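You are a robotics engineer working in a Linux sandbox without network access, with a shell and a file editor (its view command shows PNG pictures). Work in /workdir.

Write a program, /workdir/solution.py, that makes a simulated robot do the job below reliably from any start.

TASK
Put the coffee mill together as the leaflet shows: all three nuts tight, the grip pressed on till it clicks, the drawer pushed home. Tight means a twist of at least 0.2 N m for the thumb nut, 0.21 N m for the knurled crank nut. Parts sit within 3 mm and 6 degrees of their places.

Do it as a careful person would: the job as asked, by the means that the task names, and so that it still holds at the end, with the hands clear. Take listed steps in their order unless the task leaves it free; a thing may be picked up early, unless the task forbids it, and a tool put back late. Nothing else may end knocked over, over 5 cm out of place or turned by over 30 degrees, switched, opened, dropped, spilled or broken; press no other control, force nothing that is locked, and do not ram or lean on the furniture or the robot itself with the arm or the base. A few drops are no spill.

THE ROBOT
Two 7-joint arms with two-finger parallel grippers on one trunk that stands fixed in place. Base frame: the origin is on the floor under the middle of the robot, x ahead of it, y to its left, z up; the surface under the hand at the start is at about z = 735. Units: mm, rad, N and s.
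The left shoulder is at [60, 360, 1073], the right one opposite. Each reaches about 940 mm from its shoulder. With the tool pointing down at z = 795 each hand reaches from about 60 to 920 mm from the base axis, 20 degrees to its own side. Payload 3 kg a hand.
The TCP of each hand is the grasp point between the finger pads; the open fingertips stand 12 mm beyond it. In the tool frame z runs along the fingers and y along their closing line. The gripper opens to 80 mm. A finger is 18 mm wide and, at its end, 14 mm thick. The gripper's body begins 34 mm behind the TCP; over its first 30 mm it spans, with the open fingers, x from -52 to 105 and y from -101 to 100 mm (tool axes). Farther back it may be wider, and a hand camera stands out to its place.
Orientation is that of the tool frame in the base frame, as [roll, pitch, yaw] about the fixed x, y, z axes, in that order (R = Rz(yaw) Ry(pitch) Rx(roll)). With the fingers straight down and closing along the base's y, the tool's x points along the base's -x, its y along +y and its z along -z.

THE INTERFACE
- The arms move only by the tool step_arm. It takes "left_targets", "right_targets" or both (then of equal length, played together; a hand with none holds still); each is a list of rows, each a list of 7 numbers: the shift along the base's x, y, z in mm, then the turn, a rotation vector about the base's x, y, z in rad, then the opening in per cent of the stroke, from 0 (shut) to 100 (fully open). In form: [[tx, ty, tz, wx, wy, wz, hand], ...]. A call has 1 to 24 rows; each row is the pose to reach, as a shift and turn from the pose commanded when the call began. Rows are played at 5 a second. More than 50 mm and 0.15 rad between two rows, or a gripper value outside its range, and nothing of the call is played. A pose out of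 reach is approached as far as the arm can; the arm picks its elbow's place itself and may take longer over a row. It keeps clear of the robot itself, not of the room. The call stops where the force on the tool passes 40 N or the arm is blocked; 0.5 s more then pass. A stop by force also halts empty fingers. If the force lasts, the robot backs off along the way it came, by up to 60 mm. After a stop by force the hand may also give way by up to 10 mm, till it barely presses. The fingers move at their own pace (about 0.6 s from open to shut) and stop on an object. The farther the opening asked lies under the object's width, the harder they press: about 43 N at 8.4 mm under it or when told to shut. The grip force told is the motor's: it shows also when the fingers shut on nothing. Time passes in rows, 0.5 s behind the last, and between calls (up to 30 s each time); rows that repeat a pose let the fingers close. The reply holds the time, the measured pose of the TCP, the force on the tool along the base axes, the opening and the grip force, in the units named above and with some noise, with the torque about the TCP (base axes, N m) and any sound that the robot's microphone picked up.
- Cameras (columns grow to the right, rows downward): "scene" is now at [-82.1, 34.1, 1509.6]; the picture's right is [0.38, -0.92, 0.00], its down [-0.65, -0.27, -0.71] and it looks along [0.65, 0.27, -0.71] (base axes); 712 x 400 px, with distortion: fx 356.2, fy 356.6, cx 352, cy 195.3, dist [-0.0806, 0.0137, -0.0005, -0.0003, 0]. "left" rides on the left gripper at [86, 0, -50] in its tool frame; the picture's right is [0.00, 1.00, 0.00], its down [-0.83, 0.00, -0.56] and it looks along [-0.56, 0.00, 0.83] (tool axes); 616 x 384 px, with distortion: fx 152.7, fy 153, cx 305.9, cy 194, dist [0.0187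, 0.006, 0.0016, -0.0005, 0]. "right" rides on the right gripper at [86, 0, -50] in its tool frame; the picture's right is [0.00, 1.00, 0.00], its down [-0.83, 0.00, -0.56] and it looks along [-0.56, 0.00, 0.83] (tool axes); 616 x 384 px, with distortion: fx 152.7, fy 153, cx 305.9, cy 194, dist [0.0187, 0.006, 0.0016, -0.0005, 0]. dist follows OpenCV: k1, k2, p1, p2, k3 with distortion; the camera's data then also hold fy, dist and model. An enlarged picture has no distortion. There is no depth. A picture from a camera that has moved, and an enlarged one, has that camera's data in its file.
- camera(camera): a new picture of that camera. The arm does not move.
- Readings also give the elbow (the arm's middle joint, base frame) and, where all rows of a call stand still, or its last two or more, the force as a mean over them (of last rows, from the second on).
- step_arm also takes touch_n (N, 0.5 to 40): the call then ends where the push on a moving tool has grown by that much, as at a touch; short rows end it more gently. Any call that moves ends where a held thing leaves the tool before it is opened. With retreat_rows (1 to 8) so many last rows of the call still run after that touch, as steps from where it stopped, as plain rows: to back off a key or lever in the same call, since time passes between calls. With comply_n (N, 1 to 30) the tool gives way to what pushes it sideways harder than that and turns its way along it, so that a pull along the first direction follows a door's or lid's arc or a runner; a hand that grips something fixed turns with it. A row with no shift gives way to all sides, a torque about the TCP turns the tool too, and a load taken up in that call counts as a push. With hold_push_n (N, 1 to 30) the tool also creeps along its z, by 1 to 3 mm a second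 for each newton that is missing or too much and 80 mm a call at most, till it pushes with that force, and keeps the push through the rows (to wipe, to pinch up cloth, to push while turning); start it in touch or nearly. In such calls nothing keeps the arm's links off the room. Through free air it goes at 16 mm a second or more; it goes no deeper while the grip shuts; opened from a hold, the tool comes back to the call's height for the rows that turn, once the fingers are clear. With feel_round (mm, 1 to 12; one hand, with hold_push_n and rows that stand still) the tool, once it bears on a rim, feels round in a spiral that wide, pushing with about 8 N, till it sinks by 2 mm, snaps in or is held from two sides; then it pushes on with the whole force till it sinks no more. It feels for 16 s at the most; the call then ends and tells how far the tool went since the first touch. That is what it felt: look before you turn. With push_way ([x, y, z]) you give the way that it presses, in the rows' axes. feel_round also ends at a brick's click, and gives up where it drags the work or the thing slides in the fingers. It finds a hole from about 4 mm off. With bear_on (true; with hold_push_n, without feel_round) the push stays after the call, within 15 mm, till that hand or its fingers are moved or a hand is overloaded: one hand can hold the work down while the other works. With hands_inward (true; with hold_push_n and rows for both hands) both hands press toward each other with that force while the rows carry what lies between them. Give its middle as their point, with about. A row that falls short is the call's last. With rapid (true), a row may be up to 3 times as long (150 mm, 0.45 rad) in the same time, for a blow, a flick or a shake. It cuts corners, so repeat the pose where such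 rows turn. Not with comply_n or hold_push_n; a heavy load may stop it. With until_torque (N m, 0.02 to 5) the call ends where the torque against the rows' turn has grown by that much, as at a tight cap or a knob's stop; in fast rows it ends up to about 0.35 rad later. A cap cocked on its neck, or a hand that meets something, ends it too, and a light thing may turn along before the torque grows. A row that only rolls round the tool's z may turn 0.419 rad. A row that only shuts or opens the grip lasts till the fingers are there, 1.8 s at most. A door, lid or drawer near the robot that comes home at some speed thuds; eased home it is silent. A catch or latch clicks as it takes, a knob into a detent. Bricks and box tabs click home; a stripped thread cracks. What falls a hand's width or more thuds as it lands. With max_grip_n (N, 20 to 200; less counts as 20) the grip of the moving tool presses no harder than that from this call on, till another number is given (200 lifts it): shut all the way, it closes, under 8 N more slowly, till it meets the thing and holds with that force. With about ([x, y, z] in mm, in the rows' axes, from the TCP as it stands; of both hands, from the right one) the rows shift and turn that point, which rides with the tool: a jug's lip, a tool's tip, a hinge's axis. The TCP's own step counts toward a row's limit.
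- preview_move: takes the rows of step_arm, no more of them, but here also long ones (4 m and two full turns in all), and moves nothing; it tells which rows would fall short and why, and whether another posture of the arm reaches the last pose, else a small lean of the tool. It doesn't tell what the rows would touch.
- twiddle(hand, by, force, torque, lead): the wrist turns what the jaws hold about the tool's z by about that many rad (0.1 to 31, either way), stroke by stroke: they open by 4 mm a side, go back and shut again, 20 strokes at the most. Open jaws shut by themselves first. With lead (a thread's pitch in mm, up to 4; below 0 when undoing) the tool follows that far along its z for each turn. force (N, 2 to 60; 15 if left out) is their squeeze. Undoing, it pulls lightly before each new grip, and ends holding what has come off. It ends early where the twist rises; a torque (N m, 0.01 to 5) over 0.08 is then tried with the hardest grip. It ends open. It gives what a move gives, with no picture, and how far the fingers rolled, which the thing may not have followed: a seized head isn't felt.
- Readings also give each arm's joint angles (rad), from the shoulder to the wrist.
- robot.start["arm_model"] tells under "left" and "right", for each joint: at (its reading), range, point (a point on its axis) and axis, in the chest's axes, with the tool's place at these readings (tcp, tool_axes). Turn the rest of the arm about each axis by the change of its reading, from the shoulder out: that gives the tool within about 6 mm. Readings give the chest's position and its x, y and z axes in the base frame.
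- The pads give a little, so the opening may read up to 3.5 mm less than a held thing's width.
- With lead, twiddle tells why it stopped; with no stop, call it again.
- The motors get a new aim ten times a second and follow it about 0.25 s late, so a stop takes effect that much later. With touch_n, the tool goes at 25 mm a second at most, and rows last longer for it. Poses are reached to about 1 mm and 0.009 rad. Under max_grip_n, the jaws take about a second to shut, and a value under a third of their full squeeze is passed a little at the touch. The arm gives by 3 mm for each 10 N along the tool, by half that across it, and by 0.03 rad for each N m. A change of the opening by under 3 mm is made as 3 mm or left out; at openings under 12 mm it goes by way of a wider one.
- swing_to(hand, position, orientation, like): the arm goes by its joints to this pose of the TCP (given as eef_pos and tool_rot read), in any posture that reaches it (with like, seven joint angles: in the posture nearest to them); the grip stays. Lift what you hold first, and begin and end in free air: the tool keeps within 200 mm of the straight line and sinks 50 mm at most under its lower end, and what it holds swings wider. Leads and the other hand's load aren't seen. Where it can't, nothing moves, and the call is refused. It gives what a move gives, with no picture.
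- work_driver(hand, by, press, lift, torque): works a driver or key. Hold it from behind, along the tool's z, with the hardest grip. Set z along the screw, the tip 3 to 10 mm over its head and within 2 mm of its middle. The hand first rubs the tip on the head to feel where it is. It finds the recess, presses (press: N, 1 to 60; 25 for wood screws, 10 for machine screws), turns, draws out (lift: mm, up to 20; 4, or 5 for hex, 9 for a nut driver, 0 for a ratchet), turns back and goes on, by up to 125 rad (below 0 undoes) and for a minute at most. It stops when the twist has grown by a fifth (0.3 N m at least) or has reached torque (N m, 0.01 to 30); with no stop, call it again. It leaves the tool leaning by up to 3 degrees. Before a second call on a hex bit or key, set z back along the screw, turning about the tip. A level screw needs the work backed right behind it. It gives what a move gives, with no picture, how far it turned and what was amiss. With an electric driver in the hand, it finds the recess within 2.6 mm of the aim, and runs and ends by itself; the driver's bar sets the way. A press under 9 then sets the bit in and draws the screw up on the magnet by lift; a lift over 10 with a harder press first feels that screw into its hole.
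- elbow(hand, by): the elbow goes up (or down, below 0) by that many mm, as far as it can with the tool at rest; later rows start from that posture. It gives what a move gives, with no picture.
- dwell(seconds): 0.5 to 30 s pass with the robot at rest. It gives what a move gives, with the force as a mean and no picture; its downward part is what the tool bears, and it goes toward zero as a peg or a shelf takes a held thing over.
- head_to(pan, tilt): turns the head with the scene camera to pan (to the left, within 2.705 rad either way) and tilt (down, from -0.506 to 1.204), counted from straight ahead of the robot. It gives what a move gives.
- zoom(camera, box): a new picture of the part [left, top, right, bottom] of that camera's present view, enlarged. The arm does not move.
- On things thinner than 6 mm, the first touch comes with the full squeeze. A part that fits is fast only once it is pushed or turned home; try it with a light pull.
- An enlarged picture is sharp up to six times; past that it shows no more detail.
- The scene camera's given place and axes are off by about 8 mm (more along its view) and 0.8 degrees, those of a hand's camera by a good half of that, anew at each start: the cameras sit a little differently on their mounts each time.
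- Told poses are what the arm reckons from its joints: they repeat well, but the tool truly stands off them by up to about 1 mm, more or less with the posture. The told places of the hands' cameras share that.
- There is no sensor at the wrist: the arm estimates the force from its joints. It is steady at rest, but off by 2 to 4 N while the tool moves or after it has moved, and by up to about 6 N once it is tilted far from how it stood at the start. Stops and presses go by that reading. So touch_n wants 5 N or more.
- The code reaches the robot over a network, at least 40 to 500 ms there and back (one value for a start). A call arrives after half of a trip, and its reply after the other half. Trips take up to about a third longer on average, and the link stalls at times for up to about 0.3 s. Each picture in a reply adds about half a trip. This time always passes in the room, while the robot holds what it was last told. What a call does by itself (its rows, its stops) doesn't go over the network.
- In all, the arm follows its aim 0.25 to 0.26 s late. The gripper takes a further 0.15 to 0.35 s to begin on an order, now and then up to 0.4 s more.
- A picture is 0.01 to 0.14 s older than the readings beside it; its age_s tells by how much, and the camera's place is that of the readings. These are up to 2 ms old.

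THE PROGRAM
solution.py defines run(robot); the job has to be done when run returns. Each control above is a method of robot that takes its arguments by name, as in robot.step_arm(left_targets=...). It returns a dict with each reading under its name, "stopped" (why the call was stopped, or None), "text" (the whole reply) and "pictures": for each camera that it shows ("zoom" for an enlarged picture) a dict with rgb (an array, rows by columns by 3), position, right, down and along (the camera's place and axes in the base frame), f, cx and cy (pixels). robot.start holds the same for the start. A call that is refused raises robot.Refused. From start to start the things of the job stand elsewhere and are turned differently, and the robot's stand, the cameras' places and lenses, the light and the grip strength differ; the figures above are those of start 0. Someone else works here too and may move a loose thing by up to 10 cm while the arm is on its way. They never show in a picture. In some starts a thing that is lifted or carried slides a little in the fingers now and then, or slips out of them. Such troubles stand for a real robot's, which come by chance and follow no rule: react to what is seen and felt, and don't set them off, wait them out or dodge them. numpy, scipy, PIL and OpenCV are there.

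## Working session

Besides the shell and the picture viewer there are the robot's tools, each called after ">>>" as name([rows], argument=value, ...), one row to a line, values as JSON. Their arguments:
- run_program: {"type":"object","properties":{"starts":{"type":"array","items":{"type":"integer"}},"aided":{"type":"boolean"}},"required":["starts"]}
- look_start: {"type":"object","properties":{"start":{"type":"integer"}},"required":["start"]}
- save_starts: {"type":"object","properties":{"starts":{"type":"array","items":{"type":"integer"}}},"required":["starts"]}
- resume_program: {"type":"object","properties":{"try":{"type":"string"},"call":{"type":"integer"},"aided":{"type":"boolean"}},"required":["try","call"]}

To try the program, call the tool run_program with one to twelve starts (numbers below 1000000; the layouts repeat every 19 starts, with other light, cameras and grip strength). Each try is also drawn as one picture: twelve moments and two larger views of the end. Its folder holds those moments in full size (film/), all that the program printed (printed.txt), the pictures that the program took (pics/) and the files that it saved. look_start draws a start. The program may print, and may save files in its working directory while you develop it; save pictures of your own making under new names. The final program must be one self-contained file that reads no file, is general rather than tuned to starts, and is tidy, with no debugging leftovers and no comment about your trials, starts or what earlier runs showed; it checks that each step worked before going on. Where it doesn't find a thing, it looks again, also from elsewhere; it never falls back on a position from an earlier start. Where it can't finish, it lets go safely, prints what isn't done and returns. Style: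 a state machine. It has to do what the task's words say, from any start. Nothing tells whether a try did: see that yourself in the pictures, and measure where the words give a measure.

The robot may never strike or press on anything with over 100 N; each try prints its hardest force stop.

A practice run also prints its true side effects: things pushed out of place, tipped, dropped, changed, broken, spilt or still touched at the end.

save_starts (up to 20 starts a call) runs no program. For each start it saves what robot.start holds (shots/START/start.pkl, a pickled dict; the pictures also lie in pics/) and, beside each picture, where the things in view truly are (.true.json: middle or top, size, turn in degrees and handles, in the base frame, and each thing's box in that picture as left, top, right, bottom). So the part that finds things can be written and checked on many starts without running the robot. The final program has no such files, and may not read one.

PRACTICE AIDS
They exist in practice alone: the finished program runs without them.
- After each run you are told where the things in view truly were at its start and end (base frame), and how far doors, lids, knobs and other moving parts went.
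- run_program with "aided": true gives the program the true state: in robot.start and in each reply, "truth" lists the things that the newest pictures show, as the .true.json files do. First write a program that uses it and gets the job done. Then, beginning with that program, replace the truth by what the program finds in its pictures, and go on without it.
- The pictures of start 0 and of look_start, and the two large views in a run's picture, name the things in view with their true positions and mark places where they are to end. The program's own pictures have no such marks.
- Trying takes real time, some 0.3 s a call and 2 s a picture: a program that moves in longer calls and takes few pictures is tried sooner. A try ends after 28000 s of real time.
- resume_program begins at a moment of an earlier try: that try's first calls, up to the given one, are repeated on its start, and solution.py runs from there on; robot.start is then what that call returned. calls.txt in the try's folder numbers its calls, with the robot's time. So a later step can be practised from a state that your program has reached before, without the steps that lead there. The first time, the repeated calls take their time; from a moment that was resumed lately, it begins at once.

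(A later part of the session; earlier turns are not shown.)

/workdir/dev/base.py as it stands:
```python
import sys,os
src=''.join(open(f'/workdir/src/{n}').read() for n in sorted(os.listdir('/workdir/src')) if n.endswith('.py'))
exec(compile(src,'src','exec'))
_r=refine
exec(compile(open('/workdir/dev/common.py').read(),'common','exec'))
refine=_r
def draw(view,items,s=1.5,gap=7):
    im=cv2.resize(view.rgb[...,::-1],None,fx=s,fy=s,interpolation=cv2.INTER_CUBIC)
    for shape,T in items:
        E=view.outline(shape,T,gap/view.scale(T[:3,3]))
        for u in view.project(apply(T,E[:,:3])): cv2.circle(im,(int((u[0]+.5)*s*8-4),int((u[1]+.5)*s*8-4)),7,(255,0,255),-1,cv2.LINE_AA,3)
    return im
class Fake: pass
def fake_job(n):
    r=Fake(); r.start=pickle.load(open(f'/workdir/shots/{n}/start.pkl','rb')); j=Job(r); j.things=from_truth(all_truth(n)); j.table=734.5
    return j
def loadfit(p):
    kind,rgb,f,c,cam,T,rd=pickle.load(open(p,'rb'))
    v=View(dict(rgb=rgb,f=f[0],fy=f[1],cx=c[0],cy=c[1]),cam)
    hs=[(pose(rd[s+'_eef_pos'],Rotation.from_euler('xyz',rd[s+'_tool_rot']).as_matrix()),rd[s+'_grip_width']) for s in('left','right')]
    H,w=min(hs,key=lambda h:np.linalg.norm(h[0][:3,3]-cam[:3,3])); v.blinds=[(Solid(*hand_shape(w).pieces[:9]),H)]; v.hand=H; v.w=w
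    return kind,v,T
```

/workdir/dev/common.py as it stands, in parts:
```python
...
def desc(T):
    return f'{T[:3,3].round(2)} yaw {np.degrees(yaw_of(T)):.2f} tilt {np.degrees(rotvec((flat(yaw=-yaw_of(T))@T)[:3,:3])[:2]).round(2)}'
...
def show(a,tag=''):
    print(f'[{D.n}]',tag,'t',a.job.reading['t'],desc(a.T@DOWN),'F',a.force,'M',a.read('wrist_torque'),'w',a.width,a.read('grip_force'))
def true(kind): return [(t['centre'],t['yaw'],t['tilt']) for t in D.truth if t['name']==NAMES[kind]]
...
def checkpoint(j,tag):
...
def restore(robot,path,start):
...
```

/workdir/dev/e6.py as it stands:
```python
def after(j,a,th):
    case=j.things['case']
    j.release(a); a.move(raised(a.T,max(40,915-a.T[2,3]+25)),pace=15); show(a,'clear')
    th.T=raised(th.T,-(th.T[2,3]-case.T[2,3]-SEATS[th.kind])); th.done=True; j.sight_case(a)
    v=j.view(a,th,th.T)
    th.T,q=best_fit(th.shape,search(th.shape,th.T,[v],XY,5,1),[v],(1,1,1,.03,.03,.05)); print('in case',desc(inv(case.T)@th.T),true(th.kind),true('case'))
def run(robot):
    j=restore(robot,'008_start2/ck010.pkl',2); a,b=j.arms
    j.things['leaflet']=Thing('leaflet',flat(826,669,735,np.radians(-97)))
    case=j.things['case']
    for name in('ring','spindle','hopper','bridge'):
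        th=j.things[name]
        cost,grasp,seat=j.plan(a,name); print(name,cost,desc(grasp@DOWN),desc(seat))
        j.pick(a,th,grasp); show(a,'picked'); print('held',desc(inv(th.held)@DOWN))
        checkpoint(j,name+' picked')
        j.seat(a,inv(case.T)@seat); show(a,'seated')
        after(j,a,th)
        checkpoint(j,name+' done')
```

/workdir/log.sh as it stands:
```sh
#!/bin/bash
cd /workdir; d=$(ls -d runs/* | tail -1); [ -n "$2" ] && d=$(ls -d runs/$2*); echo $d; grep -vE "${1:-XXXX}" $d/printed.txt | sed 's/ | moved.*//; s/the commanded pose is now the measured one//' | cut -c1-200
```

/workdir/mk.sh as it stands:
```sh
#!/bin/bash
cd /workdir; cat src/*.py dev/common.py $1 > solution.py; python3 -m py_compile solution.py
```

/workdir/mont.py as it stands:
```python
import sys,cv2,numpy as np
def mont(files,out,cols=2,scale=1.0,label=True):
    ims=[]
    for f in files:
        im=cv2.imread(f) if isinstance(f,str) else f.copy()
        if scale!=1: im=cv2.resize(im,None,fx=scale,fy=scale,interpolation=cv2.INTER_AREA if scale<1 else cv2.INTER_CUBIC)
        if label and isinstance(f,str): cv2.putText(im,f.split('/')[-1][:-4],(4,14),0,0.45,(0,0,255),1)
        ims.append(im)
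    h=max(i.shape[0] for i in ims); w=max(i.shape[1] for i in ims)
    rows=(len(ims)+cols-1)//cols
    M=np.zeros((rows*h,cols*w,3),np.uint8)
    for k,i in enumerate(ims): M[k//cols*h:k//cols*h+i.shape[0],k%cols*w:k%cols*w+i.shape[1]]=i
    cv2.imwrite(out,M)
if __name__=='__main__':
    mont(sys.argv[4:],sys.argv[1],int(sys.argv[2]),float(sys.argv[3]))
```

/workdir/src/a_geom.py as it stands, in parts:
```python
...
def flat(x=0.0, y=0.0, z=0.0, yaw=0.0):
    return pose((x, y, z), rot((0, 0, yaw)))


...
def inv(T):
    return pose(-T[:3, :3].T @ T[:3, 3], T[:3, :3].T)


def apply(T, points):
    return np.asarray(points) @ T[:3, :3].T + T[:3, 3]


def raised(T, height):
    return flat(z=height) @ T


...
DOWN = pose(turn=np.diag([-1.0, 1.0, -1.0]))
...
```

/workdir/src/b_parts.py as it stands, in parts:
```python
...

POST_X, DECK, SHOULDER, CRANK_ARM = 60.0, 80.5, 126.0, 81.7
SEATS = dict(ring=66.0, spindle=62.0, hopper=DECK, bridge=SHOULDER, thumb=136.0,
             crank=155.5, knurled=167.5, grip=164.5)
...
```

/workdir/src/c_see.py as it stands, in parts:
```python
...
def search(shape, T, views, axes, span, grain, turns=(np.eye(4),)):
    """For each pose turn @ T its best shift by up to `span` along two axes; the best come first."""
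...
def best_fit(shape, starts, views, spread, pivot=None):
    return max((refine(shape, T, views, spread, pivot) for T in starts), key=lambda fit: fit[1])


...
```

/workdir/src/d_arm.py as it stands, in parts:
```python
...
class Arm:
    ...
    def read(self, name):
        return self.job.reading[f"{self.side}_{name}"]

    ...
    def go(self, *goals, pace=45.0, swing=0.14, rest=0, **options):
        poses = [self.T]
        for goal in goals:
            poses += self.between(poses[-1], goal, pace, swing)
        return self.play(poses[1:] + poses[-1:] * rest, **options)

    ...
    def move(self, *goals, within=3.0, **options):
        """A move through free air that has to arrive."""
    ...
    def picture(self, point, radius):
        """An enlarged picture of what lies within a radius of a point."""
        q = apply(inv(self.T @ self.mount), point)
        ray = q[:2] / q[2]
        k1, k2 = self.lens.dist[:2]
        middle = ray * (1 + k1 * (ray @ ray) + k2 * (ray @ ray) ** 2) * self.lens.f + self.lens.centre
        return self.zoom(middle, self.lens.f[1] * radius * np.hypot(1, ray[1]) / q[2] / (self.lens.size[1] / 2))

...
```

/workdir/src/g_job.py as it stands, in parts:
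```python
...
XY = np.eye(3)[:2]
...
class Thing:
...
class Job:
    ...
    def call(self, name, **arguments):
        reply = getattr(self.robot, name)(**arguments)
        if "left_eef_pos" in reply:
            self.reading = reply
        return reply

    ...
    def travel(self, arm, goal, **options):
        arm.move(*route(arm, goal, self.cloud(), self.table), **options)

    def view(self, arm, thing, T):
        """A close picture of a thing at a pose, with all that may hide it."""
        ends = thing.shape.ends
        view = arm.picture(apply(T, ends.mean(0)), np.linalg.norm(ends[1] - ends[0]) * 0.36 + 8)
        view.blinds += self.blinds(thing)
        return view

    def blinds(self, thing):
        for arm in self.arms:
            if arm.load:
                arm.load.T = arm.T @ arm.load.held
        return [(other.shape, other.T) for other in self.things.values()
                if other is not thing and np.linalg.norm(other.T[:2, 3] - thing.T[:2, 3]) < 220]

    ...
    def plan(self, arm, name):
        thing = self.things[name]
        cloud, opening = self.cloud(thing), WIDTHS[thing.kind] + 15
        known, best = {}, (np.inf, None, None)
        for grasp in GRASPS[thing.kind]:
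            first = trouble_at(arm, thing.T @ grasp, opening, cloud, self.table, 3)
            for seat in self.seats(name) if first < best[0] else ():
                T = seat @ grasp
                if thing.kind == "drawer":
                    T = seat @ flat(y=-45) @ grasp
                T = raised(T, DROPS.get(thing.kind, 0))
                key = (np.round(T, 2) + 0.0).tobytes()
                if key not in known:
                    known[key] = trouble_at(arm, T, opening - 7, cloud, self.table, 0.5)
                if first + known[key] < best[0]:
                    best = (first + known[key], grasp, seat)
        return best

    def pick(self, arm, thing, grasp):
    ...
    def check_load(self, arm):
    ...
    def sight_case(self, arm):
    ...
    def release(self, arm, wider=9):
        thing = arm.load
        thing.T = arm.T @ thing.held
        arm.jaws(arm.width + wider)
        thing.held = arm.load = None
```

```bash
cd /workdir && sed -i 's/trouble_at(arm, T, opening - 7, cloud, self.table, 0.5)/trouble_at(arm, T, opening - 7, cloud, self.table, 0.2)/' src/g_job.py && cat > /tmp/t.py <<'E'
exec(open('/workdir/dev/base.py').read())
j=fake_job(2); a=j.arms[0]
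j.things['leaflet']=Thing('leaflet',flat(826,669,735,np.radians(-97)))
for n in ('ring','spindle','hopper','bridge'):
    c,g,s=j.plan(a,n); print(n,c,desc(g@DOWN),desc(s)); j.things[n].T=s
E
python3 /tmp/t.py; ./mk.sh dev/e6.py
```

```text
ring 6.439455764304905 [ 0.  0. 21.] yaw -45.00 tilt [0. 0.] [626.  311.  800.5] yaw 17.00 tilt [0. 0.]
spindle 0.0017889586910310885 [ 0.  0. 90.] yaw 90.00 tilt [0. 0.] [626.  311.  796.5] yaw -163.00 tilt [0. 0.]
hopper 2.8342949934077497 [42.6 -0.  44.5] yaw 95.17 tilt [20.88 27.43] [626. 311. 815.] yaw -73.00 tilt [0. 0.]
bridge 6.392601260576997 [-37.   0.  14.] yaw 180.00 tilt [0. 0.] [626.  311.  860.5] yaw -163.00 tilt [0. 0.]
```

>>> resume_program(try="008_start2", call=10, aided=true)

```text
start 2: the program crashed; ended at 202 s after 120 calls; force stops 5, the hardest at 40 N; side effects: cmill bridge is still touched; picture: runs/016_start2/film.png
truly, at the start (base frame, mm): coffee mill case middle [626.0, 311.0, 808.0], turned -163.0 degrees; ring burr middle [459.0, 700.0, 748.0], turned 71.0 degrees; burr spindle middle [654.0, 555.0, 804.0], turned -89.0 degrees; brass mill hopper middle [611.0, 743.0, 757.0], turned 163.0 degrees; bearing bridge middle [479.0, 548.0, 740.0], turned 78.0 degrees; mill crank middle [637.0, -55.0, 748.0], turned -12.0 degrees; wooden mill drawer middle [436.0, 376.0, 754.0], turned 177.0 degrees; thumb nut middle [584.0, 64.0, 742.0], turned 51.0 degrees; thumb nut middle [718.0, 156.0, 742.0], turned -121.0 degrees; knurled crank nut middle [396.0, 183.0, 745.0], turned 21.0 degrees; crank grip middle [458.0, 85.0, 752.0], turned -107.0 degrees; table up button middle [345.0, -10.0, 692.0], slid to -0.0 (shut 0.0, open 2.0); table down button middle [345.0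, -53.0, 692.0], slid to -0.0 (shut 0.0, open 2.0); spindle block middle [654.0, 555.0, 742.0], turned -89.0 degrees
truly, at the end (base frame, mm): coffee mill case middle [623.0, 313.0, 808.0], turned -164.0 degrees; ring burr middle [623.0, 313.0, 814.0], turned 16.0 degrees; burr spindle middle [622.0, 313.0, 852.0], turned -163.0 degrees; brass mill hopper middle [622.0, 311.0, 837.0], turned 138.0 degrees; bearing bridge middle [622.0, 312.0, 874.0], turned -164.0 degrees; mill crank middle [637.0, -55.0, 748.0], turned -12.0 degrees; wooden mill drawer middle [436.0, 376.0, 754.0], turned 177.0 degrees; thumb nut middle [584.0, 64.0, 742.0], turned 51.0 degrees; thumb nut middle [718.0, 156.0, 742.0], turned -121.0 degrees; knurled crank nut middle [396.0, 183.0, 745.0], turned 21.0 degrees; crank grip middle [458.0, 85.0, 752.0], turned -107.0 degrees; sit-stand table top middle [696.0, 395.0, 688.0], slid to -0.0 (shut 0.0, open 400.0); spindle block middle [654.0, 555.0, 742.0], turned -89.0 degrees; coffee mill leaflet middle [826.0, 669.0, 868.0], turned -97.0 degrees
truly, parts that move: table up button slides from 0 (shut) to 2 (open) mm: -0 at the start, -0 to -0 on the way, -0 at the end; table down button slides from 0 (shut) to 2 (open) mm: -0 at the start, -0 to -0 on the way, -0 at the end; sit-stand table top slides from 0 (shut) to 400 (open) mm: -0 at the start, -0 to -0 on the way, -0 at the end
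t [ 0.01 -0.86]
   seen [ 0.66 -0.09  2.25] yaw -0.11 tilt [-0.08 -0.96]
   [111] fit bridge [623.03 312.49 869.17] yaw -163.80 tilt [-0.1 -0.7] share 0.92 | moved [-0.57  0.1  -0.72] yaw 0.23 tilt [0.08 0.33]
   [112] fit case [622.38 312.13 734.31] yaw -163.96 tilt [-0.03 -0.18] share 0.90 | moved [ 0.1   0.15 -0.01] yaw -0.05 tilt [-0.  0.]
   ! 114 step_arm ["stopped in row 8 (left hand): TOUCH"]
   down [ 0.25 -0.03  1.17] yaw 0.17 tilt [-0.   -0.22]
   [115] fit bridge [622.46 312.27 861.84] yaw -163.96 tilt [-0.12 -0.97] share 0.91 | moved [ 0.56 -0.11  0.92] yaw -0.17 tilt [-0.02 -0.67]
   seen [ 0.8  -0.14  2.1 ] yaw -0.00 tilt [-0.03 -0.89]
   [117] fit bridge [623.17 312.42 868.9 ] yaw -163.78 tilt [-0.01 -0.13] share 0.91 | moved [-0.51  0.12 -0.63] yaw 0.18 tilt [0.12 0.38]
   [118] fit case [622.22 312.09 734.33] yaw -163.91 tilt [-0.03 -0.18] share 0.85 | moved [ 0.17 -0.    0.02] yaw 0.05 tilt [ 0. -0.]
   ! 120 step_arm ["stopped in row 8 (left hand): TOUCH"]
   down [-0.23  0.29  1.33] yaw 0.13 tilt [ 0.09 -0.34]
   [121] fit bridge [622.84 312.03 861.86] yaw -163.94 tilt [-0.02 -0.98] share 0.92 | moved [ 0.57 -0.09  0.76] yaw -0.16 tilt [-0.01 -0.56]
   seen [0.33 0.2  2.1 ] yaw -0.03 tilt [ 0.07 -0.9 ]
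   [123] fit bridge [623.28 312.05 868.71] yaw -163.76 tilt [ 0.11 -0.59] share 0.92 | moved [-0.54  0.13 -0.63] yaw 0.18 tilt [0.13 0.39]
   [124] fit case [622.44 311.8  734.29] yaw -163.93 tilt [-0.03 -0.17] share 0.83 | moved [-0.13  0.34 -0.04] yaw -0.02 tilt [-0.  0.]
   ! 126 step_arm ["stopped in row 8 (left hand): TOUCH"]
   down [ 0.   -0.56  1.5 ] yaw -0.29 tilt [ 0.2  -0.23]
   ! 127 step_arm ['the left tool went since the first touch: [-2.4, -0.7, -0.5]']
   felt [ 2.19  0.81 -0.25] yaw 1.07 tilt [-0.02  1.2 ]
   [128] fit bridge [620.66 310.85 861.73] yaw -163.45 tilt [-0.22 -0.85] share 0.94 | moved [ 0.65 -0.42  2.25] yaw -0.60 tilt [-0.09 -1.98]
   seen [2.88 0.4  2.01] yaw 0.48 tilt [-0.13 -0.78]
Traceback (most recent call last):
  File "solution.py", line 902, in run
    j.seat(a,inv(case.T)@seat); show(a,'seated')
    ~~~~~~^^^^^^^^^^^^^^^^^^^^
  File "solution.py", line 803, in seat
    raise Trouble(f"the {thing.kind} does not go onto its seat")
<run_path>.Trouble: the bridge does not go onto its seat
```

```bash
cd /workdir && ./log.sh | cut -c1-170; ls runs/016*/ | tr '\n' ' '
```

```text
runs/016_start2
ring 6.436460546302323 [ 0.  0. 21.] yaw -45.00 tilt [0. 0.] [625.94 311.05 800.39] yaw 16.62 tilt [-0.    0.24]
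   [12] fit ring [460.16 699.61 735.2 ] yaw 72.26 tilt [-0.05 -0.02] share 0.80
   [14] fit ring [459.6  699.82 735.04] yaw 72.20 tilt [-0.03  0.  ] share 0.88
   [14] fit ring [460.55 700.01 734.45] yaw 71.40 tilt [-0.14 -0.13] share 0.67
   [17] fit ring [460.94 699.6  734.46] yaw 72.08 tilt [-0.35 -0.15] share 0.73
   [17] fit ring [459.65 698.87 735.12] yaw 71.91 tilt [-0.1   0.34] share 0.91
   [19] fit ring [459.56 699.04 764.6 ] yaw 71.93 tilt [-0.15  0.31] share 0.84
[19] picked t 27.6 [460.1 699.5 784.8] yaw 26.50 tilt [-0.09 -0.4 ] F [-0.6  0.  -0.4] M [0.12, 0.01, -0.19] w 42.0 41.2
held [-0.33  0.42 20.84] yaw -45.58 tilt [ 0.04 -0.05]
=== checkpoint 19 ring picked
   [21] fit ring [625.66 311.14 822.  ] yaw 16.34 tilt [0.12 0.92] share 0.86
   [22] fit case [626.36 310.52 734.38] yaw -163.12 tilt [-0.01 -0.23] share 0.79
   ! 24 step_arm ["stopped in row 7 (left hand): TOUCH"]
   down [ 0.58  1.01 12.98] yaw 0.13 tilt [ 0.39 -0.32]
   ! 25 step_arm ['the left tool went since the first touch: [0.9, -1.5, -6.9]', 'stopped in row 4 (left hand): the force on the tool passed its limit at 40 N (the readin
   felt [ 0.74 -0.48  6.08] yaw 0.13 tilt [0.27 0.13]
   ! 26 step_arm ['stopped in row 2 (left hand): the force on the tool passed its limit at 40 N (the readings are from after the stop); ']
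   down [ 1.04 -0.49  6.08] yaw 0.13 tilt [0.22 0.18]
   ! 27 step_arm ['the left tool went since the first touch: [-0.4, -0.7, 0.1]', 'stopped in row 4 (left hand): the force on the tool passed its limit at 40 N (the readin
   felt [ 0.58 -0.98  6.08] yaw 0.13 tilt [0.22 0.18]
   [28] fit ring [626.23 310.64 806.98] yaw 17.15 tilt [0.58 0.45] share 0.96
   seen [ 0.58 -0.98  6.08] yaw 0.13 tilt [0.22 0.18]
   [30] fit ring [625.9  310.29 814.64] yaw 17.43 tilt [0.55 0.42] share 0.83
   [31] fit case [625.46 310.64 734.38] yaw -163.40 tilt [-0.01 -0.22] share 0.81
   ! 33 step_arm ["stopped in row 5 (left hand): TOUCH"]
   down [ 0.96  0.4  13.18] yaw 0.35 tilt [ 0.22 -0.06]
   ! 34 step_arm ['the left tool went since the first touch: [0.4, -0.8, -7.0]', 'stopped in row 4 (left hand): it sank and bears again, or is held from two sides; ']
   felt [ 0.66 -0.66  6.18] yaw -0.11 tilt [-0.03  0.03]
   ! 35 step_arm ["stopped in row 2 (left hand): TOUCH"]
   down [ 1.14 -0.67  6.18] yaw -0.17 tilt [-0.02 -0.14]
   ! 36 step_arm ['the left tool went since the first touch: [-2.7, 1.8, 0.1]', 'stopped in row 4 (left hand): the force on the tool passed its limit at 40 N (the reading
   felt [-0.92  1.46  6.07] yaw 0.06 tilt [-0.23 -0.42]
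   [37] fit ring [623.16 312.5  806.82] yaw 16.89 tilt [-0.19 -0.03] share 0.97
   seen [-0.92  1.46  6.07] yaw 0.06 tilt [-0.23 -0.42]
   [39] fit ring [622.94 312.32 814.  ] yaw 17.10 tilt [-0.3  0. ] share 0.96
   [40] fit case [623.19 312.28 734.38] yaw -163.25 tilt [-0.01 -0.22] share 0.70
   [40] fit case [623.06 312.52 734.36] yaw -163.47 tilt [-0.01 -0.22] share 0.76
   [40] fit case [623.05 312.53 734.35] yaw -163.48 tilt [-0.01 -0.22] share 0.77
   [40] fit case [623.02 312.61 734.32] yaw -163.54 tilt [-0.01 -0.22] share 0.74
   ! 42 step_arm ["stopped in row 5 (left hand): TOUCH"]
   down [ 0.56 -0.09 13.2 ] yaw -0.37 tilt [ 0.22 -0.23]
   ! 43 step_arm ['the left tool went since the first touch: [0.1, -1.2, -7.2]', 'stopped in row 4 (left hand): it sank and bears again, or is held from two sides; ']
   felt [ 0.22 -1.55  6.11] yaw 0.03 tilt [-0.11 -0.3 ]
   ! 44 step_arm ["stopped in row 2 (left hand): TOUCH"]
   down [ 0.04 -1.81  6.  ] yaw -0.03 tilt [-0.11 -0.3 ]
   ! 45 step_arm ['the left tool went since the first touch: [-0.2, 1.2, 0.1]', 'stopped in row 4 (left hand): the force on the tool passed its limit at 40 N (the reading
   felt [ 0.3  -0.52  6.  ] yaw 0.03 tilt [-0.07 -0.26]
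   [46] fit ring [622.74 312.83 806.34] yaw 16.68 tilt [-0.01 -0.19] share 0.95
   seen [ 0.61 -0.6   5.34] yaw 0.32 tilt [-0.27 -0.91]
[46] seated t 73.0 [623.3 312.5 827.2] yaw -29.03 tilt [ 0.03 -0.11] F [ 0.4  1.1 -1.4] M [-0.08, 0.08, -0.15] w 42.0 41.1
[48] clear t 76.9 [623.4 312.3 940.2] yaw -29.08 tilt [-0.09 -0.17] F [ 1.1 -1.4 -0.4] M [0.32, 0.2, -0.02] w 51.1 0.0
   [49] fit case [622.12 312.34 734.32] yaw -163.93 tilt [-0.03 -0.21] share 0.88
   [50] fit ring [622.78 312.89 801.23] yaw 15.87 tilt [0.04 0.04] share 0.95
in case [-0.54 -0.39 66.92] yaw 179.80 tilt [ 0.01 -0.18] [([624.0, 313.0, 814.0], 16.0, 0)] [([623.0, 312.0, 808.0], -164.0, 0)]
=== checkpoint 50 ring done
spindle 0.0019090904148468257 [ 0.  0. 90.] yaw 90.00 tilt [0. 0.] [622.35 312.37 796.31] yaw -163.93 tilt [-0.03 -0.21]
   [52] fit spindle [653.86 554.79 748.47] yaw -88.69 tilt [-0.02 -0.03] share 0.87
   [54] fit spindle [653.51 554.68 748.53] yaw -89.64 tilt [-0.04 -0.01] share 0.90
   [54] fit spindle [653.7  554.73 748.39] yaw -90.26 tilt [-0.06  0.  ] share 0.85
   [57] fit spindle [654.15 554.56 748.39] yaw -90.03 tilt [-0.46  0.33] share 0.90
   [57] fit spindle [653.99 554.59 748.58] yaw -90.04 tilt [-0.47  0.37] share 0.90
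   [59] fit spindle [653.3  554.34 778.39] yaw -90.01 tilt [-0.08  0.29] share 0.91
[59] picked t 86.7 [653.  554.  867.7] yaw -0.21 tilt [ 0.21 -0.11] F [-0.6  0.9 -1.8] M [0.16, -0.05, -0.18] w 11.2 40.5
held [-0.17 -1.28 89.9 ] yaw 89.82 tilt [-0.13 -0.58]
=== checkpoint 59 spindle picked
   [61] fit spindle [622.34 312.58 841.47] yaw -163.77 tilt [-0.14 -0.35] share 0.89
   [62] fit case [622.79 312.06 734.35] yaw -164.16 tilt [-0.04 -0.19] share 0.84
   ! 65 step_arm ["stopped in row 9 (left hand): TOUCH"]
   down [ 0.12 -0.22 -0.47] yaw -0.06 tilt [-0.15 -0.31]
   [66] fit spindle [622.67 312.27 796.44] yaw -164.20 tilt [ 0.14 -0.65] share 0.83
   seen [ 0.12 -0.22 -0.47] yaw -0.06 tilt [-0.15 -0.31]
[66] seated t 99.2 [623.3 313.9 886.2] yaw -74.46 tilt [-0.61 -0.52] F [-1.2  1.1  1. ] M [0.05, -0.1, -0.07] w 11.2 41.0
[68] clear t 102.5 [623.2 314.  940.2] yaw -74.41 tilt [-0.49 -0.63] F [ 1.2  1.5 -0.1] M [-0.09, 0.11, -0.2] w 20.3 0.2
   [69] fit case [622.6  312.45 734.27] yaw -164.03 tilt [-0.06 -0.17] share 0.89
   [70] fit spindle [622.97 312.34 796.03] yaw -163.41 tilt [-0.14  0.05] share 0.87
in case [-0.14  0.14 61.76] yaw 0.63 tilt [-0.08  0.21] [([623.0, 313.0, 852.0], -164.0, 0)] [([623.0, 312.0, 808.0], -164.0, 0)]
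=== checkpoint 70 spindle done
hopper 2.7127753016134206 [ 41.15 -11.03  44.5 ] yaw -110.17 tilt [-20.88  27.43] [622.85 312.43 814.77] yaw 135.97 tilt [ 0.11 -0.14]
   [73] fit hopper [610.1  742.38 735.15] yaw 163.16 tilt [0.02 0.06] share 0.98
   [75] fit hopper [610.27 742.5  735.36] yaw 163.25 tilt [ 0.1 -0. ] share 0.95
   [75] fit hopper [610.04 742.4  735.44] yaw 163.27 tilt [0.11 0.  ] share 0.96
   [79] fit hopper [611.27 741.11 765.45] yaw 163.52 tilt [1.19 1.42] share 0.62
   [79] fit hopper [611.34 741.12 765.38] yaw 163.56 tilt [1.19 1.51] share 0.62
   [79] fit hopper [609.73 740.96 766.29] yaw 171.26 tilt [0.09 1.31] share 0.93
   [79] fit hopper [609.73 740.96 766.29] yaw 163.34 tilt [-0.1  1.3] share 0.93
   [79] fit hopper [609.75 740.96 766.28] yaw 158.34 tilt [-0.21  1.3 ] share 0.93
[79] picked t 115.0 [574.2 765.2 809.5] yaw 53.02 tilt [-20.79  27.47] F [-0.7  1.  -2.5] M [-0.01, 0.05, -0.14] w 5.2 40.9
held [40.99 -9.57 44.13] yaw -104.92 tilt [-19.53  28.06]
=== checkpoint 79 hopper picked
   [81] fit hopper [622.86 312.38 920.54] yaw 136.04 tilt [-0.01 -0.25] share 0.92
   [82] fit case [622.49 311.56 734.31] yaw -164.10 tilt [-0.04 -0.17] share 0.93
   down [0.05 0.15 0.75] yaw 0.12 tilt [-0.22  0.12]
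   [88] fit hopper [622.46 311.6  815.4 ] yaw 136.02 tilt [-0.06 -0.24] share 0.95
   seen [0.05 0.15 0.75] yaw 0.12 tilt [-0.22  0.12]
[88] seated t 136.7 [599.7 346.8 859.7] yaw 31.09 tilt [-19.51  27.98] F [ 1.3  0.8 -1.6] M [0.05, 0.29, -0.11] w 5.2 41.5
[90] clear t 140.3 [599.2 346.9 939.9] yaw 31.08 tilt [-19.46  27.98] F [ 1.1  1.8 -3.1] M [-0.15, 0.34, -0.19] w 14.3 0.1
   [91] fit case [622.21 311.86 734.29] yaw -164.08 tilt [-0.03 -0.18] share 0.90
   [92] fit hopper [621.86 310.82 815.22] yaw 136.04 tilt [-0.08  0.01] share 0.95
in case [ 0.88  0.86 80.93] yaw -59.88 tilt [-0.22  0.13] [([623.0, 311.0, 837.0], 138.0, 0)] [([623.0, 312.0, 808.0], -164.0, 0)]
=== checkpoint 92 hopper done
bridge 6.825627000607474 [-37.   0.  14.] yaw 180.00 tilt [0. 0.] [622.62 311.9  860.29] yaw -164.08 tilt [-0.03 -0.18]
   [95] fit bridge [478.9  548.64 734.63] yaw 77.90 tilt [-0.   -0.03] share 0.96
   [97] fit bridge [478.69 548.32 734.69] yaw 77.75 tilt [ 0.   -0.09] share 0.95
   [97] fit bridge [478.87 548.7  734.87] yaw 77.84 tilt [ 0.   -0.21] share 0.93
   [100] fit bridge [478.67 548.9  734.87] yaw 77.67 tilt [-0.04 -0.42] share 0.93
   [100] fit bridge [478.6  548.38 734.3 ] yaw 77.67 tilt [-0.1  -0.32] share 0.89
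   [102] fit bridge [478.06 548.68 764.06] yaw 77.70 tilt [-0.04 -0.4 ] share 0.94
[102] picked t 152.8 [470.4 512.7 777.7] yaw -101.79 tilt [-0.21  0.  ] F [-0.8  0.3 -1.8] M [0.25, -0.08, -0.17] w 21.3 40.9
held [-37.12  -0.19  13.41] yaw -179.46 tilt [-0.13 -0.42]
=== checkpoint 102 bridge picked
   [104] fit bridge [624.17 311.8  917.62] yaw -163.66 tilt [-0.19  3.72] share 0.93
   [105] fit case [622.44 312.31 734.32] yaw -163.91 tilt [-0.03 -0.18] share 0.92
   ! 108 step_arm ["stopped in row 19 (left hand): TOUCH"]
   down [-0.29 -0.04  1.07] yaw -0.15 tilt [-0.09 -0.1 ]
   [109] fit bridge [622.66 312.44 862.  ] yaw -164.03 tilt [-0.17 -1.04] share 0.91
   seen [ 0.66 -0.09  2.25] yaw -0.11 tilt [-0.08 -0.96]
   [111] fit bridge [623.03 312.49 869.17] yaw -163.80 tilt [-0.1 -0.7] share 0.92
   [112] fit case [622.38 312.13 734.31] yaw -163.96 tilt [-0.03 -0.18] share 0.90
   ! 114 step_arm ["stopped in row 8 (left hand): TOUCH"]
   down [ 0.25 -0.03  1.17] yaw 0.17 tilt [-0.   -0.22]
   [115] fit bridge [622.46 312.27 861.84] yaw -163.96 tilt [-0.12 -0.97] share 0.91
   seen [ 0.8  -0.14  2.1 ] yaw -0.00 tilt [-0.03 -0.89]
   [117] fit bridge [623.17 312.42 868.9 ] yaw -163.78 tilt [-0.01 -0.13] share 0.91
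   [118] fit case [622.22 312.09 734.33] yaw -163.91 tilt [-0.03 -0.18] share 0.85
   ! 120 step_arm ["stopped in row 8 (left hand): TOUCH"]
   down [-0.23  0.29  1.33] yaw 0.13 tilt [ 0.09 -0.34]
   [121] fit bridge [622.84 312.03 861.86] yaw -163.94 tilt [-0.02 -0.98] share 0.92
   seen [0.33 0.2  2.1 ] yaw -0.03 tilt [ 0.07 -0.9 ]
   [123] fit bridge [623.28 312.05 868.71] yaw -163.76 tilt [ 0.11 -0.59] share 0.92
   [124] fit case [622.44 311.8  734.29] yaw -163.93 tilt [-0.03 -0.17] share 0.83
   ! 126 step_arm ["stopped in row 8 (left hand): TOUCH"]
   down [ 0.   -0.56  1.5 ] yaw -0.29 tilt [ 0.2  -0.23]
   ! 127 step_arm ['the left tool went since the first touch: [-2.4, -0.7, -0.5]']
   felt [ 2.19  0.81 -0.25] yaw 1.07 tilt [-0.02  1.2 ]
   [128] fit bridge [620.66 310.85 861.73] yaw -163.45 tilt [-0.22 -0.85] share 0.94
   seen [2.88 0.4  2.01] yaw 0.48 tilt [-0.13 -0.78]
Traceback (most recent call last):
  File "solution.py", line 902, in run
    j.seat(a,inv(case.T)@seat); show(a,'seated')
    ~~~~~~^^^^^^^^^^^^^^^^^^^^
  File "solution.py", line 803, in seat
    raise Trouble(f"the {thing.kind} does not go onto its seat")
<run_path>.Trouble: the bridge does not go onto its seat
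calls.txt ck019.pkl ck050.pkl ck059.pkl ck070.pkl ck079.pkl ck092.pkl ck102.pkl f012_ring.pkl f014_ring.pkl f017_ring.pkl f019_ring.pkl f021_ring.pkl f022_case.pkl f028_ring.pkl f030_ring.pkl f031_case.pkl f037_ring.pkl f039_ring.pkl f040_case.pkl f046_ring.pkl f049_case.pkl f050_ring.pkl f052_spindle.pkl f054_spindle.pkl f057_spindle.pkl f059_spindle.pkl f061_spindle.pkl f062_case.pkl f066_spindle.pkl f069_case.pkl f070_spindle.pkl f073_hopper.pkl f075_hopper.pkl f079_hopper.pkl f081_hopper.pkl f082_case.pkl f088_hopper.pkl f091_case.pkl f092_hopper.pkl f095_bridge.pkl f097_bridge.pkl f100_bridge.pkl f102_bridge.pkl f104_bridge.pkl f105_case.pkl f109_bridge.pkl f111_bridge.pkl f112_case.pkl f115_bridge.pkl f117_bridge.pkl f118_case.pkl f121_bridge.pkl f123_bridge.pkl f124_case.pkl f128_bridge.pkl film film.png o012_ring.jpg o014_ring.jpg o017_ring.jpg o019_ring.jpg o021_ring.jpg o022_case.jpg o028_ring.jpg o030_ring.jpg o031_case.jpg o037_ring.jpg o039_ring.jpg o040_case.jpg o046_ring.jpg o049_case.jpg o050_ring.jpg o052_spindle.jpg o054_spindle.jpg o057_spindle.jpg o059_spindle.jpg o061_spindle.jpg o062_case.jpg o066_spindle.jpg o069_case.jpg o070_spindle.jpg o073_hopper.jpg o075_hopper.jpg o079_hopper.jpg o081_hopper.jpg o082_case.jpg o088_hopper.jpg o091_case.jpg o092_hopper.jpg o095_bridge.jpg o097_bridge.jpg o100_bridge.jpg o102_bridge.jpg o104_bridge.jpg o105_case.jpg o109_bridge.jpg o111_bridge.jpg o112_case.jpg o115_bridge.jpg o117_bridge.jpg o118_case.jpg o121_bridge.jpg o123_bridge.jpg o124_case.jpg o128_bridge.jpg pics printed.txt solution.py 
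```

```bash
cd /workdir && grep -E '>>|40 N' runs/014*/printed.txt | cut -c1-330; grep -E '40 N' runs/016*/printed.txt; sed -n 20,50p runs/016*/calls.txt | cut -c1-200
```

```text
>> aim (0, 0) 5N from [-0.49  0.71 14.45] 16.4s end [-4.14  0.76  6.23] [-3.97  0.69  5.5 ] yaw 0.33 tilt [0.18 0.02] held [-0.13  0.18 20.48] yaw -45.02 tilt [ 0.01 -0.37] ): it sank and bears again, or is held from
>> aim (0.7, 0) 5N from [ 0.63  0.74 14.7 ] 7.4s end [-1.74  0.91  1.59] [ 0.07 -0.1   2.25] yaw 0.52 tilt [-2.98 -5.12] held [ 3.42 -3.47 28.69] yaw -45.56 tilt [0.09 4.24] ): it sank and bears again, or is held from
>> aim (-0.7, 0) 5N from [-1.13 -0.7  15.18] 5.5s end [ 0.45 -0.08  4.58] [ 0.45 -0.08  4.58] yaw 0.61 tilt [0.04 0.17] held [-1.5   1.34 21.48] yaw -43.68 tilt [ 0.19 -0.48] ): it sank and bears again, or is held from
>> aim (0, 0.7) 5N from [-0.86  0.58 14.34] 5.5s end [0.32 1.63 5.94] [0.32 1.63 5.94] yaw 0.38 tilt [0.48 0.01] held [-1.1   1.05 20.32] yaw -44.04 tilt [-0.15 -0.26] ): it sank and bears again, or is held from
>> aim (0, -0.7) 5N from [ 0.18 -0.69 14.66] 6.2s end [0.13 0.61 0.96] [-0.2   1.03  1.21] yaw -0.68 tilt [0.3  0.48] held [ 0.22 -0.21 25.04] yaw -44.79 tilt [ 0.31 -1.37] ): it sank and bears again, or is held from
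>> aim (0, 0) 8N from [ 0.1   0.8  14.84] 3.8s end [-0.54  0.45  4.93] [-1.03  0.89  5.18] yaw -1.20 tilt [0.64 0.31] held [-0.56  0.53 20.98] yaw -43.90 tilt [-0.18 -1.09] ): it sank and bears again, or is held from
>> aim (0.7, 0) 8N from [ 0.75  0.21 14.7 ] 15.6s end [ 0.81  1.73 13.09] [ 0.81  1.73 13.09] yaw 0.69 tilt [0.02 0.04] held [-1.11  1.1  18.03] yaw -44.59 tilt [-0.02 -0.47] ): it sank and bears again, or is held from
>> aim (-0.7, 0) 8N from [-0.7   0.08 15.1 ] 5.7s end [-2.69 -0.26 12.9 ] [-2.92  0.02 13.26] yaw -0.18 tilt [ 0.38 -0.31] held [-0.95  0.92 17.66] yaw -44.35 tilt [-0.12 -0.85] ): it sank and bears again, or is held from
>> aim (0, 0.7) 8N from [ 0.16  1.4  15.22] 9.0s end [-6.61  0.88 12.91] [-6.61  0.88 12.91] yaw -1.23 tilt [ 0.16 -0.34] held [-0.95  0.92 17.66] yaw -44.35 tilt [-0.12 -0.85] 
>> aim (0, -0.7) 8N from [ 0.08 -0.14 14.15] 15.2s end [-9.73  0.06 12.73] [-9.86  0.19 13.35] yaw 0.44 tilt [ 0.89 -0.11] held [-0.99  0.94 17.02] yaw -44.48 tilt [-0.08 -1.64] 
>> aim (0, 0) 3N from [-0.1  -0.71 14.79] 17.0s end [-1.22  1.45 14.39] [-1.22  1.45 14.39] yaw -0.17 tilt [ 0.03 -0.16] held [-0.99  0.94 17.02] yaw -44.48 tilt [-0.08 -1.64] 
>> aim (0.7, 0) 3N from [ 0.15  0.35 15.12] 17.4s end [-0.22  3.23 14.11] [-0.22  3.23 14.11] yaw -0.79 tilt [ 0.1  -0.08] held [-0.99  0.94 17.02] yaw -44.48 tilt [-0.08 -1.64] 
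   ! 25 step_arm ['the left tool went since the first touch: [0.9, -1.5, -6.9]', 'stopped in row 4 (left hand): the force on the tool passed its limit at 40 N (the readings are from after the stop); the commanded pose is now the measured one']
   ! 26 step_arm ['stopped in row 2 (left hand): the force on the tool passed its limit at 40 N (the readings are from after the stop); the commanded pose is now the measured one']
   ! 27 step_arm ['the left tool went since the first touch: [-0.4, -0.7, 0.1]', 'stopped in row 4 (left hand): the force on the tool passed its limit at 40 N (the readings are from after the stop); the commanded pose is now the measured one']
   ! 36 step_arm ['the left tool went since the first touch: [-2.7, 1.8, 0.1]', 'stopped in row 4 (left hand): the force on the tool passed its limit at 40 N (the readings are from after the stop); the commanded pose is now the measured one']
   ! 45 step_arm ['the left tool went since the first touch: [-0.2, 1.2, 0.1]', 'stopped in row 4 (left hand): the force on the tool passed its limit at 40 N (the readings are from after the stop); the commanded pose is now the measured one']
20 32.0 s step_arm
21 32.1 s zoom
22 32.3 s zoom
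23 33.5 s step_arm
24 35.4 s step_arm
25 39.1 s step_arm
26 40.1 s step_arm
27 43.0 s step_arm
28 43.0 s zoom
29 44.1 s step_arm
30 44.2 s zoom
31 44.4 s zoom
32 45.4 s step_arm
33 47.0 s step_arm
34 50.9 s step_arm
35 52.2 s step_arm
36 60.7 s step_arm
37 60.8 s zoom
38 61.9 s step_arm
39 62.0 s zoom
40 62.1 s zoom
41 64.1 s step_arm
42 65.6 s step_arm
43 69.7 s step_arm
44 71.0 s step_arm
45 73.0 s step_arm
46 73.0 s zoom
47 74.7 s step_arm
48 76.9 s step_arm
49 76.9 s zoom
50 77.3 s zoom
```

```bash
cd /workdir && python3 mont.py /tmp/m.png 3 0.6 runs/016*/o028_ring.jpg runs/016*/o081_hopper.jpg runs/016*/o092_hopper.jpg runs/016*/o104_bridge.jpg runs/016*/o109_bridge.jpg runs/016*/o112_case.jpg
```

```text
(no output)
```

View /tmp/m.png

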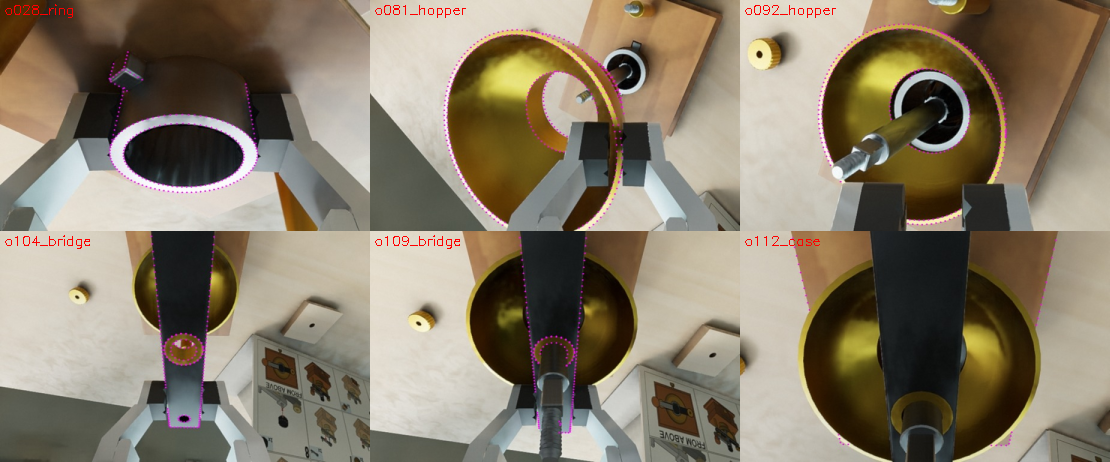

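```bash
cd /workdir && sed -i 's/^POST_X, DECK, SHOULDER, CRANK_ARM = 60.0, 80.5, 126.0, 81.7/POST_X, DECK, SHOULDER, CRANK_ARM = 60.0, 80.5, 127.5, 81.7/; s/thumb=136.0/thumb=137.5/' src/b_parts.py && sed -i 's/^DROPS = .*/DROPS = dict(ring=8, hopper=4, bridge=3)/' src/g_job.py && cat >> dev/common.py <<'E'
def after(j,a,th):
    case=j.things['case']
    j.release(a); a.move(raised(a.T,max(40,915-a.T[2,3]+25)),pace=15); show(a,'clear')
    th.T=raised(th.T,-(th.T[2,3]-case.T[2,3]-SEATS[th.kind])); th.done=True; j.sight_case(a)
    v=j.view(a,th,th.T)
    th.T,q=best_fit(th.shape,search(th.shape,th.T,[v],XY,5,1),[v],(1,1,1,.03,.03,.05)); print('in case',desc(inv(case.T)@th.T),true(th.kind),true('case'))
def say(r): print('   TEXT',[l for l in r['text'].split('\n') if not l.startswith(('t:','left_','right_','chest','head ','left joints','right joints','stops so far'))],{k:v for k,v in r.items() if not k.startswith(('left_','right_','chest','head','text','truth','pictures'))})
E
cat > dev/e9.py <<'E'
def run(robot):
    j=restore(robot,'016_start2/ck102.pkl',2); a,b=j.arms
    case=j.things['case']; th=j.things['bridge']
    j.seat(a,flat(z=SHOULDER)); after(j,a,th); checkpoint(j,'bridge done')
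    name='thumb2'; th=j.things[name]
    cost,grasp,seat=j.plan(a,name); print(name,cost,desc(grasp@DOWN),desc(seat))
    seat=inv(case.T)@seat
    j.pick(a,th,grasp); show(a,'picked'); print('held',desc(inv(th.held)@DOWN))
    def where(): return inv(case.T@seat)@a.T@th.held
    j.travel(a,raised(case.T@seat@inv(th.held),22)); j.check_load(a); j.sight_case(a)
    a.move(raised(case.T@seat@inv(th.held),13)); j.check_load(a)
    checkpoint(j,'over post')
    a.go(raised(a.T,-13),pace=1,touch_n=6); show(a,'down'); print(desc(where())); j.check_load(a)
    for k in range(4):
        r=j.call('twiddle',hand='left',by=6.28,force=15,torque=0.3,lead=1.0); say(r); show(a,'twiddled'); print(desc(where()))
        v=a.picture(apply(case.T@seat,(0,0,12)),22); v.blinds+=j.blinds(th)
        T0=a.T@th.held
        T,q=best_fit(th.shape,search(th.shape,T0,[v],np.eye(3)[1:],6,1),[v],(.3,.3,3,.03,.03,.05)); print('nut',desc(inv(case.T@seat)@T),true('thumb'))
E
./mk.sh dev/e9.py
```

```text
(no output)
```

>>> resume_program(try="016_start2", call=102, aided=true)

```text
start 2: the program ran to its end; ended at 309 s after 47 calls; force stops 6, the hardest at 60 N; side effects: none; picture: runs/017_start2/film.png
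truly, at the start (base frame, mm): coffee mill case middle [626.0, 311.0, 808.0], turned -163.0 degrees; ring burr middle [459.0, 700.0, 748.0], turned 71.0 degrees; burr spindle middle [654.0, 555.0, 804.0], turned -89.0 degrees; brass mill hopper middle [611.0, 743.0, 757.0], turned 163.0 degrees; bearing bridge middle [479.0, 548.0, 740.0], turned 78.0 degrees; mill crank middle [637.0, -55.0, 748.0], turned -12.0 degrees; wooden mill drawer middle [436.0, 376.0, 754.0], turned 177.0 degrees; thumb nut middle [584.0, 64.0, 742.0], turned 51.0 degrees; thumb nut middle [718.0, 156.0, 742.0], turned -121.0 degrees; knurled crank nut middle [396.0, 183.0, 745.0], turned 21.0 degrees; crank grip middle [458.0, 85.0, 752.0], turned -107.0 degrees; table up button middle [345.0, -10.0, 692.0], slid to -0.0 (shut 0.0, open 2.0); table down button middle [345.0, -53.0, 692.0], slid to -0.0 (shut 0.0, open 2.0); spindle block middle [654.0, 555.0, 742.0], turned -89.0 degrees
truly, at the end (base frame, mm): coffee mill case middle [622.0, 312.0, 808.0], turned -164.0 degrees; ring burr middle [623.0, 312.0, 814.0], turned 16.0 degrees; burr spindle middle [622.0, 313.0, 852.0], turned -164.0 degrees; brass mill hopper middle [615.0, 721.0, 757.0], turned 173.0 degrees; bearing bridge middle [479.0, 548.0, 740.0], turned 78.0 degrees; mill crank middle [637.0, -55.0, 748.0], turned -12.0 degrees; wooden mill drawer middle [436.0, 376.0, 754.0], turned 177.0 degrees; thumb nut middle [584.0, 64.0, 742.0], turned 51.0 degrees; thumb nut middle [564.0, 296.0, 881.0], turned -71.0 degrees; knurled crank nut middle [396.0, 183.0, 745.0], turned 21.0 degrees; crank grip middle [458.0, 85.0, 752.0], turned -107.0 degrees; sit-stand table top middle [696.0, 395.0, 688.0], slid to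 -0.0 (shut 0.0, open 400.0); spindle block middle [654.0, 555.0, 742.0], turned -89.0 degrees; table up button middle [345.0, -10.0, 692.0], slid to -0.0 (shut 0.0, open 2.0)
truly, parts that move: table up button slides from 0 (shut) to 2 (open) mm: -0 at the start, -0 to -0 on the way, -0 at the end; table down button slides from 0 (shut) to 2 (open) mm: -0 at the start, -0 to -0 on the way, -0 at the end; sit-stand table top slides from 0 (shut) to 400 (open) mm: -0 at the start, -0 to -0 on the way, -0 at the end
ed': None, 't': 219.0, 'stops so far': '6, the hardest at 60 N', 'fingers rolled': 6.283, 'strokes': 3}
[142] twiddled t 219.0 [565.2 295.9 896.4] yaw -164.01 tilt [-0.09  0.23] F [-0.2 -0.6 -0.5] M [0.27, -0.02, -0.08] w 41.3 0.1
[0.22 0.27 8.42] yaw 179.92 tilt [-0.35  0.2 ]
   [143] fit thumb [565.46 295.94 876.83] yaw 106.01 tilt [-0.16  0.14] share 0.61 | moved [-0.01  0.08 -0.6 ] yaw 0.00 tilt [ 0.   -0.02]
nut [0.24 0.2  4.82] yaw 179.92 tilt [-0.35  0.18] [([584.0, 64.0, 742.0], 51.0, 0), ([565.0, 296.0, 884.0], -73.0, 0)]
   ! 144 twiddle ['fingers rolled: 6.283', 'strokes: 3']
   TEXT ['fingers rolled: 6.283', 'strokes: 3'] {'stopped': None, 't': 249.0, 'stops so far': '6, the hardest at 60 N', 'fingers rolled': 6.283, 'strokes': 3}
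[144] twiddled t 249.0 [564.6 295.5 895.6] yaw -163.79 tilt [ 0.03 -0.11] F [ 0.6 -0.4 -1.4] M [0.25, 0.08, -0.08] w 41.3 0.1
[ 0.47 -0.51  7.61] yaw -179.85 tilt [-0.01  0.32]
   [145] fit thumb [564.94 295.6  875.61] yaw 106.24 tilt [0.12 0.13] share 0.60 | moved [ 0.06 -0.11 -0.02] yaw 0.00 tilt [-0.05 -0.16]
nut [ 0.42 -0.39  3.6 ] yaw -179.85 tilt [-0.06  0.16] [([584.0, 64.0, 742.0], 51.0, 0), ([565.0, 296.0, 883.0], -73.0, 0)]
   ! 146 twiddle ['fingers rolled: 6.283', 'strokes: 3']
   TEXT ['fingers rolled: 6.283', 'strokes: 3'] {'stopped': None, 't': 278.9, 'stops so far': '6, the hardest at 60 N', 'fingers rolled': 6.283, 'strokes': 3}
[146] twiddled t 278.9 [564.2 295.7 894.6] yaw -163.79 tilt [-0.09 -0.17] F [ 0.4 -0.9 -2. ] M [0.35, 0.25, 0.03] w 41.3 0.0
[ 0.14 -0.86  6.61] yaw -179.85 tilt [0.05 0.2 ]
   [147] fit thumb [564.46 295.75 874.49] yaw 106.24 tilt [-0.04  0.05] share 0.62 | moved [-0.01 -0.03 -0.13] yaw 0.00 tilt [-0.28 -0.12]
nut [ 0.15 -0.81  2.48] yaw -179.85 tilt [-0.23  0.08] [([584.0, 64.0, 742.0], 51.0, 0), ([565.0, 296.0, 882.0], -72.0, 0)]
   ! 148 twiddle ['fingers rolled: 6.283', 'strokes: 3']
   TEXT ['fingers rolled: 6.283', 'strokes: 3'] {'stopped': None, 't': 308.7, 'stops so far': '6, the hardest at 60 N', 'fingers rolled': 6.283, 'strokes': 3}
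[148] twiddled t 308.7 [564.2 295.7 894.1] yaw -164.13 tilt [-0.49  0.11] F [-1.7 -0.1  0.2] M [0.13, -0.16, -0.15] w 41.3 0.2
[ 0.03 -0.77  6.12] yaw 179.81 tilt [-0.24 -0.2 ]
   [149] fit thumb [564.53 295.84 873.73] yaw 105.89 tilt [-0.16  0.01] share 0.60 | moved [-0.05 -0.05 -0.4 ] yaw -0.01 tilt [-0.1   0.25]
nut [ 0.08 -0.71  1.72] yaw 179.80 tilt [-0.34  0.04] [([584.0, 64.0, 742.0], 51.0, 0), ([564.0, 296.0, 881.0], -71.0, 0)]
```

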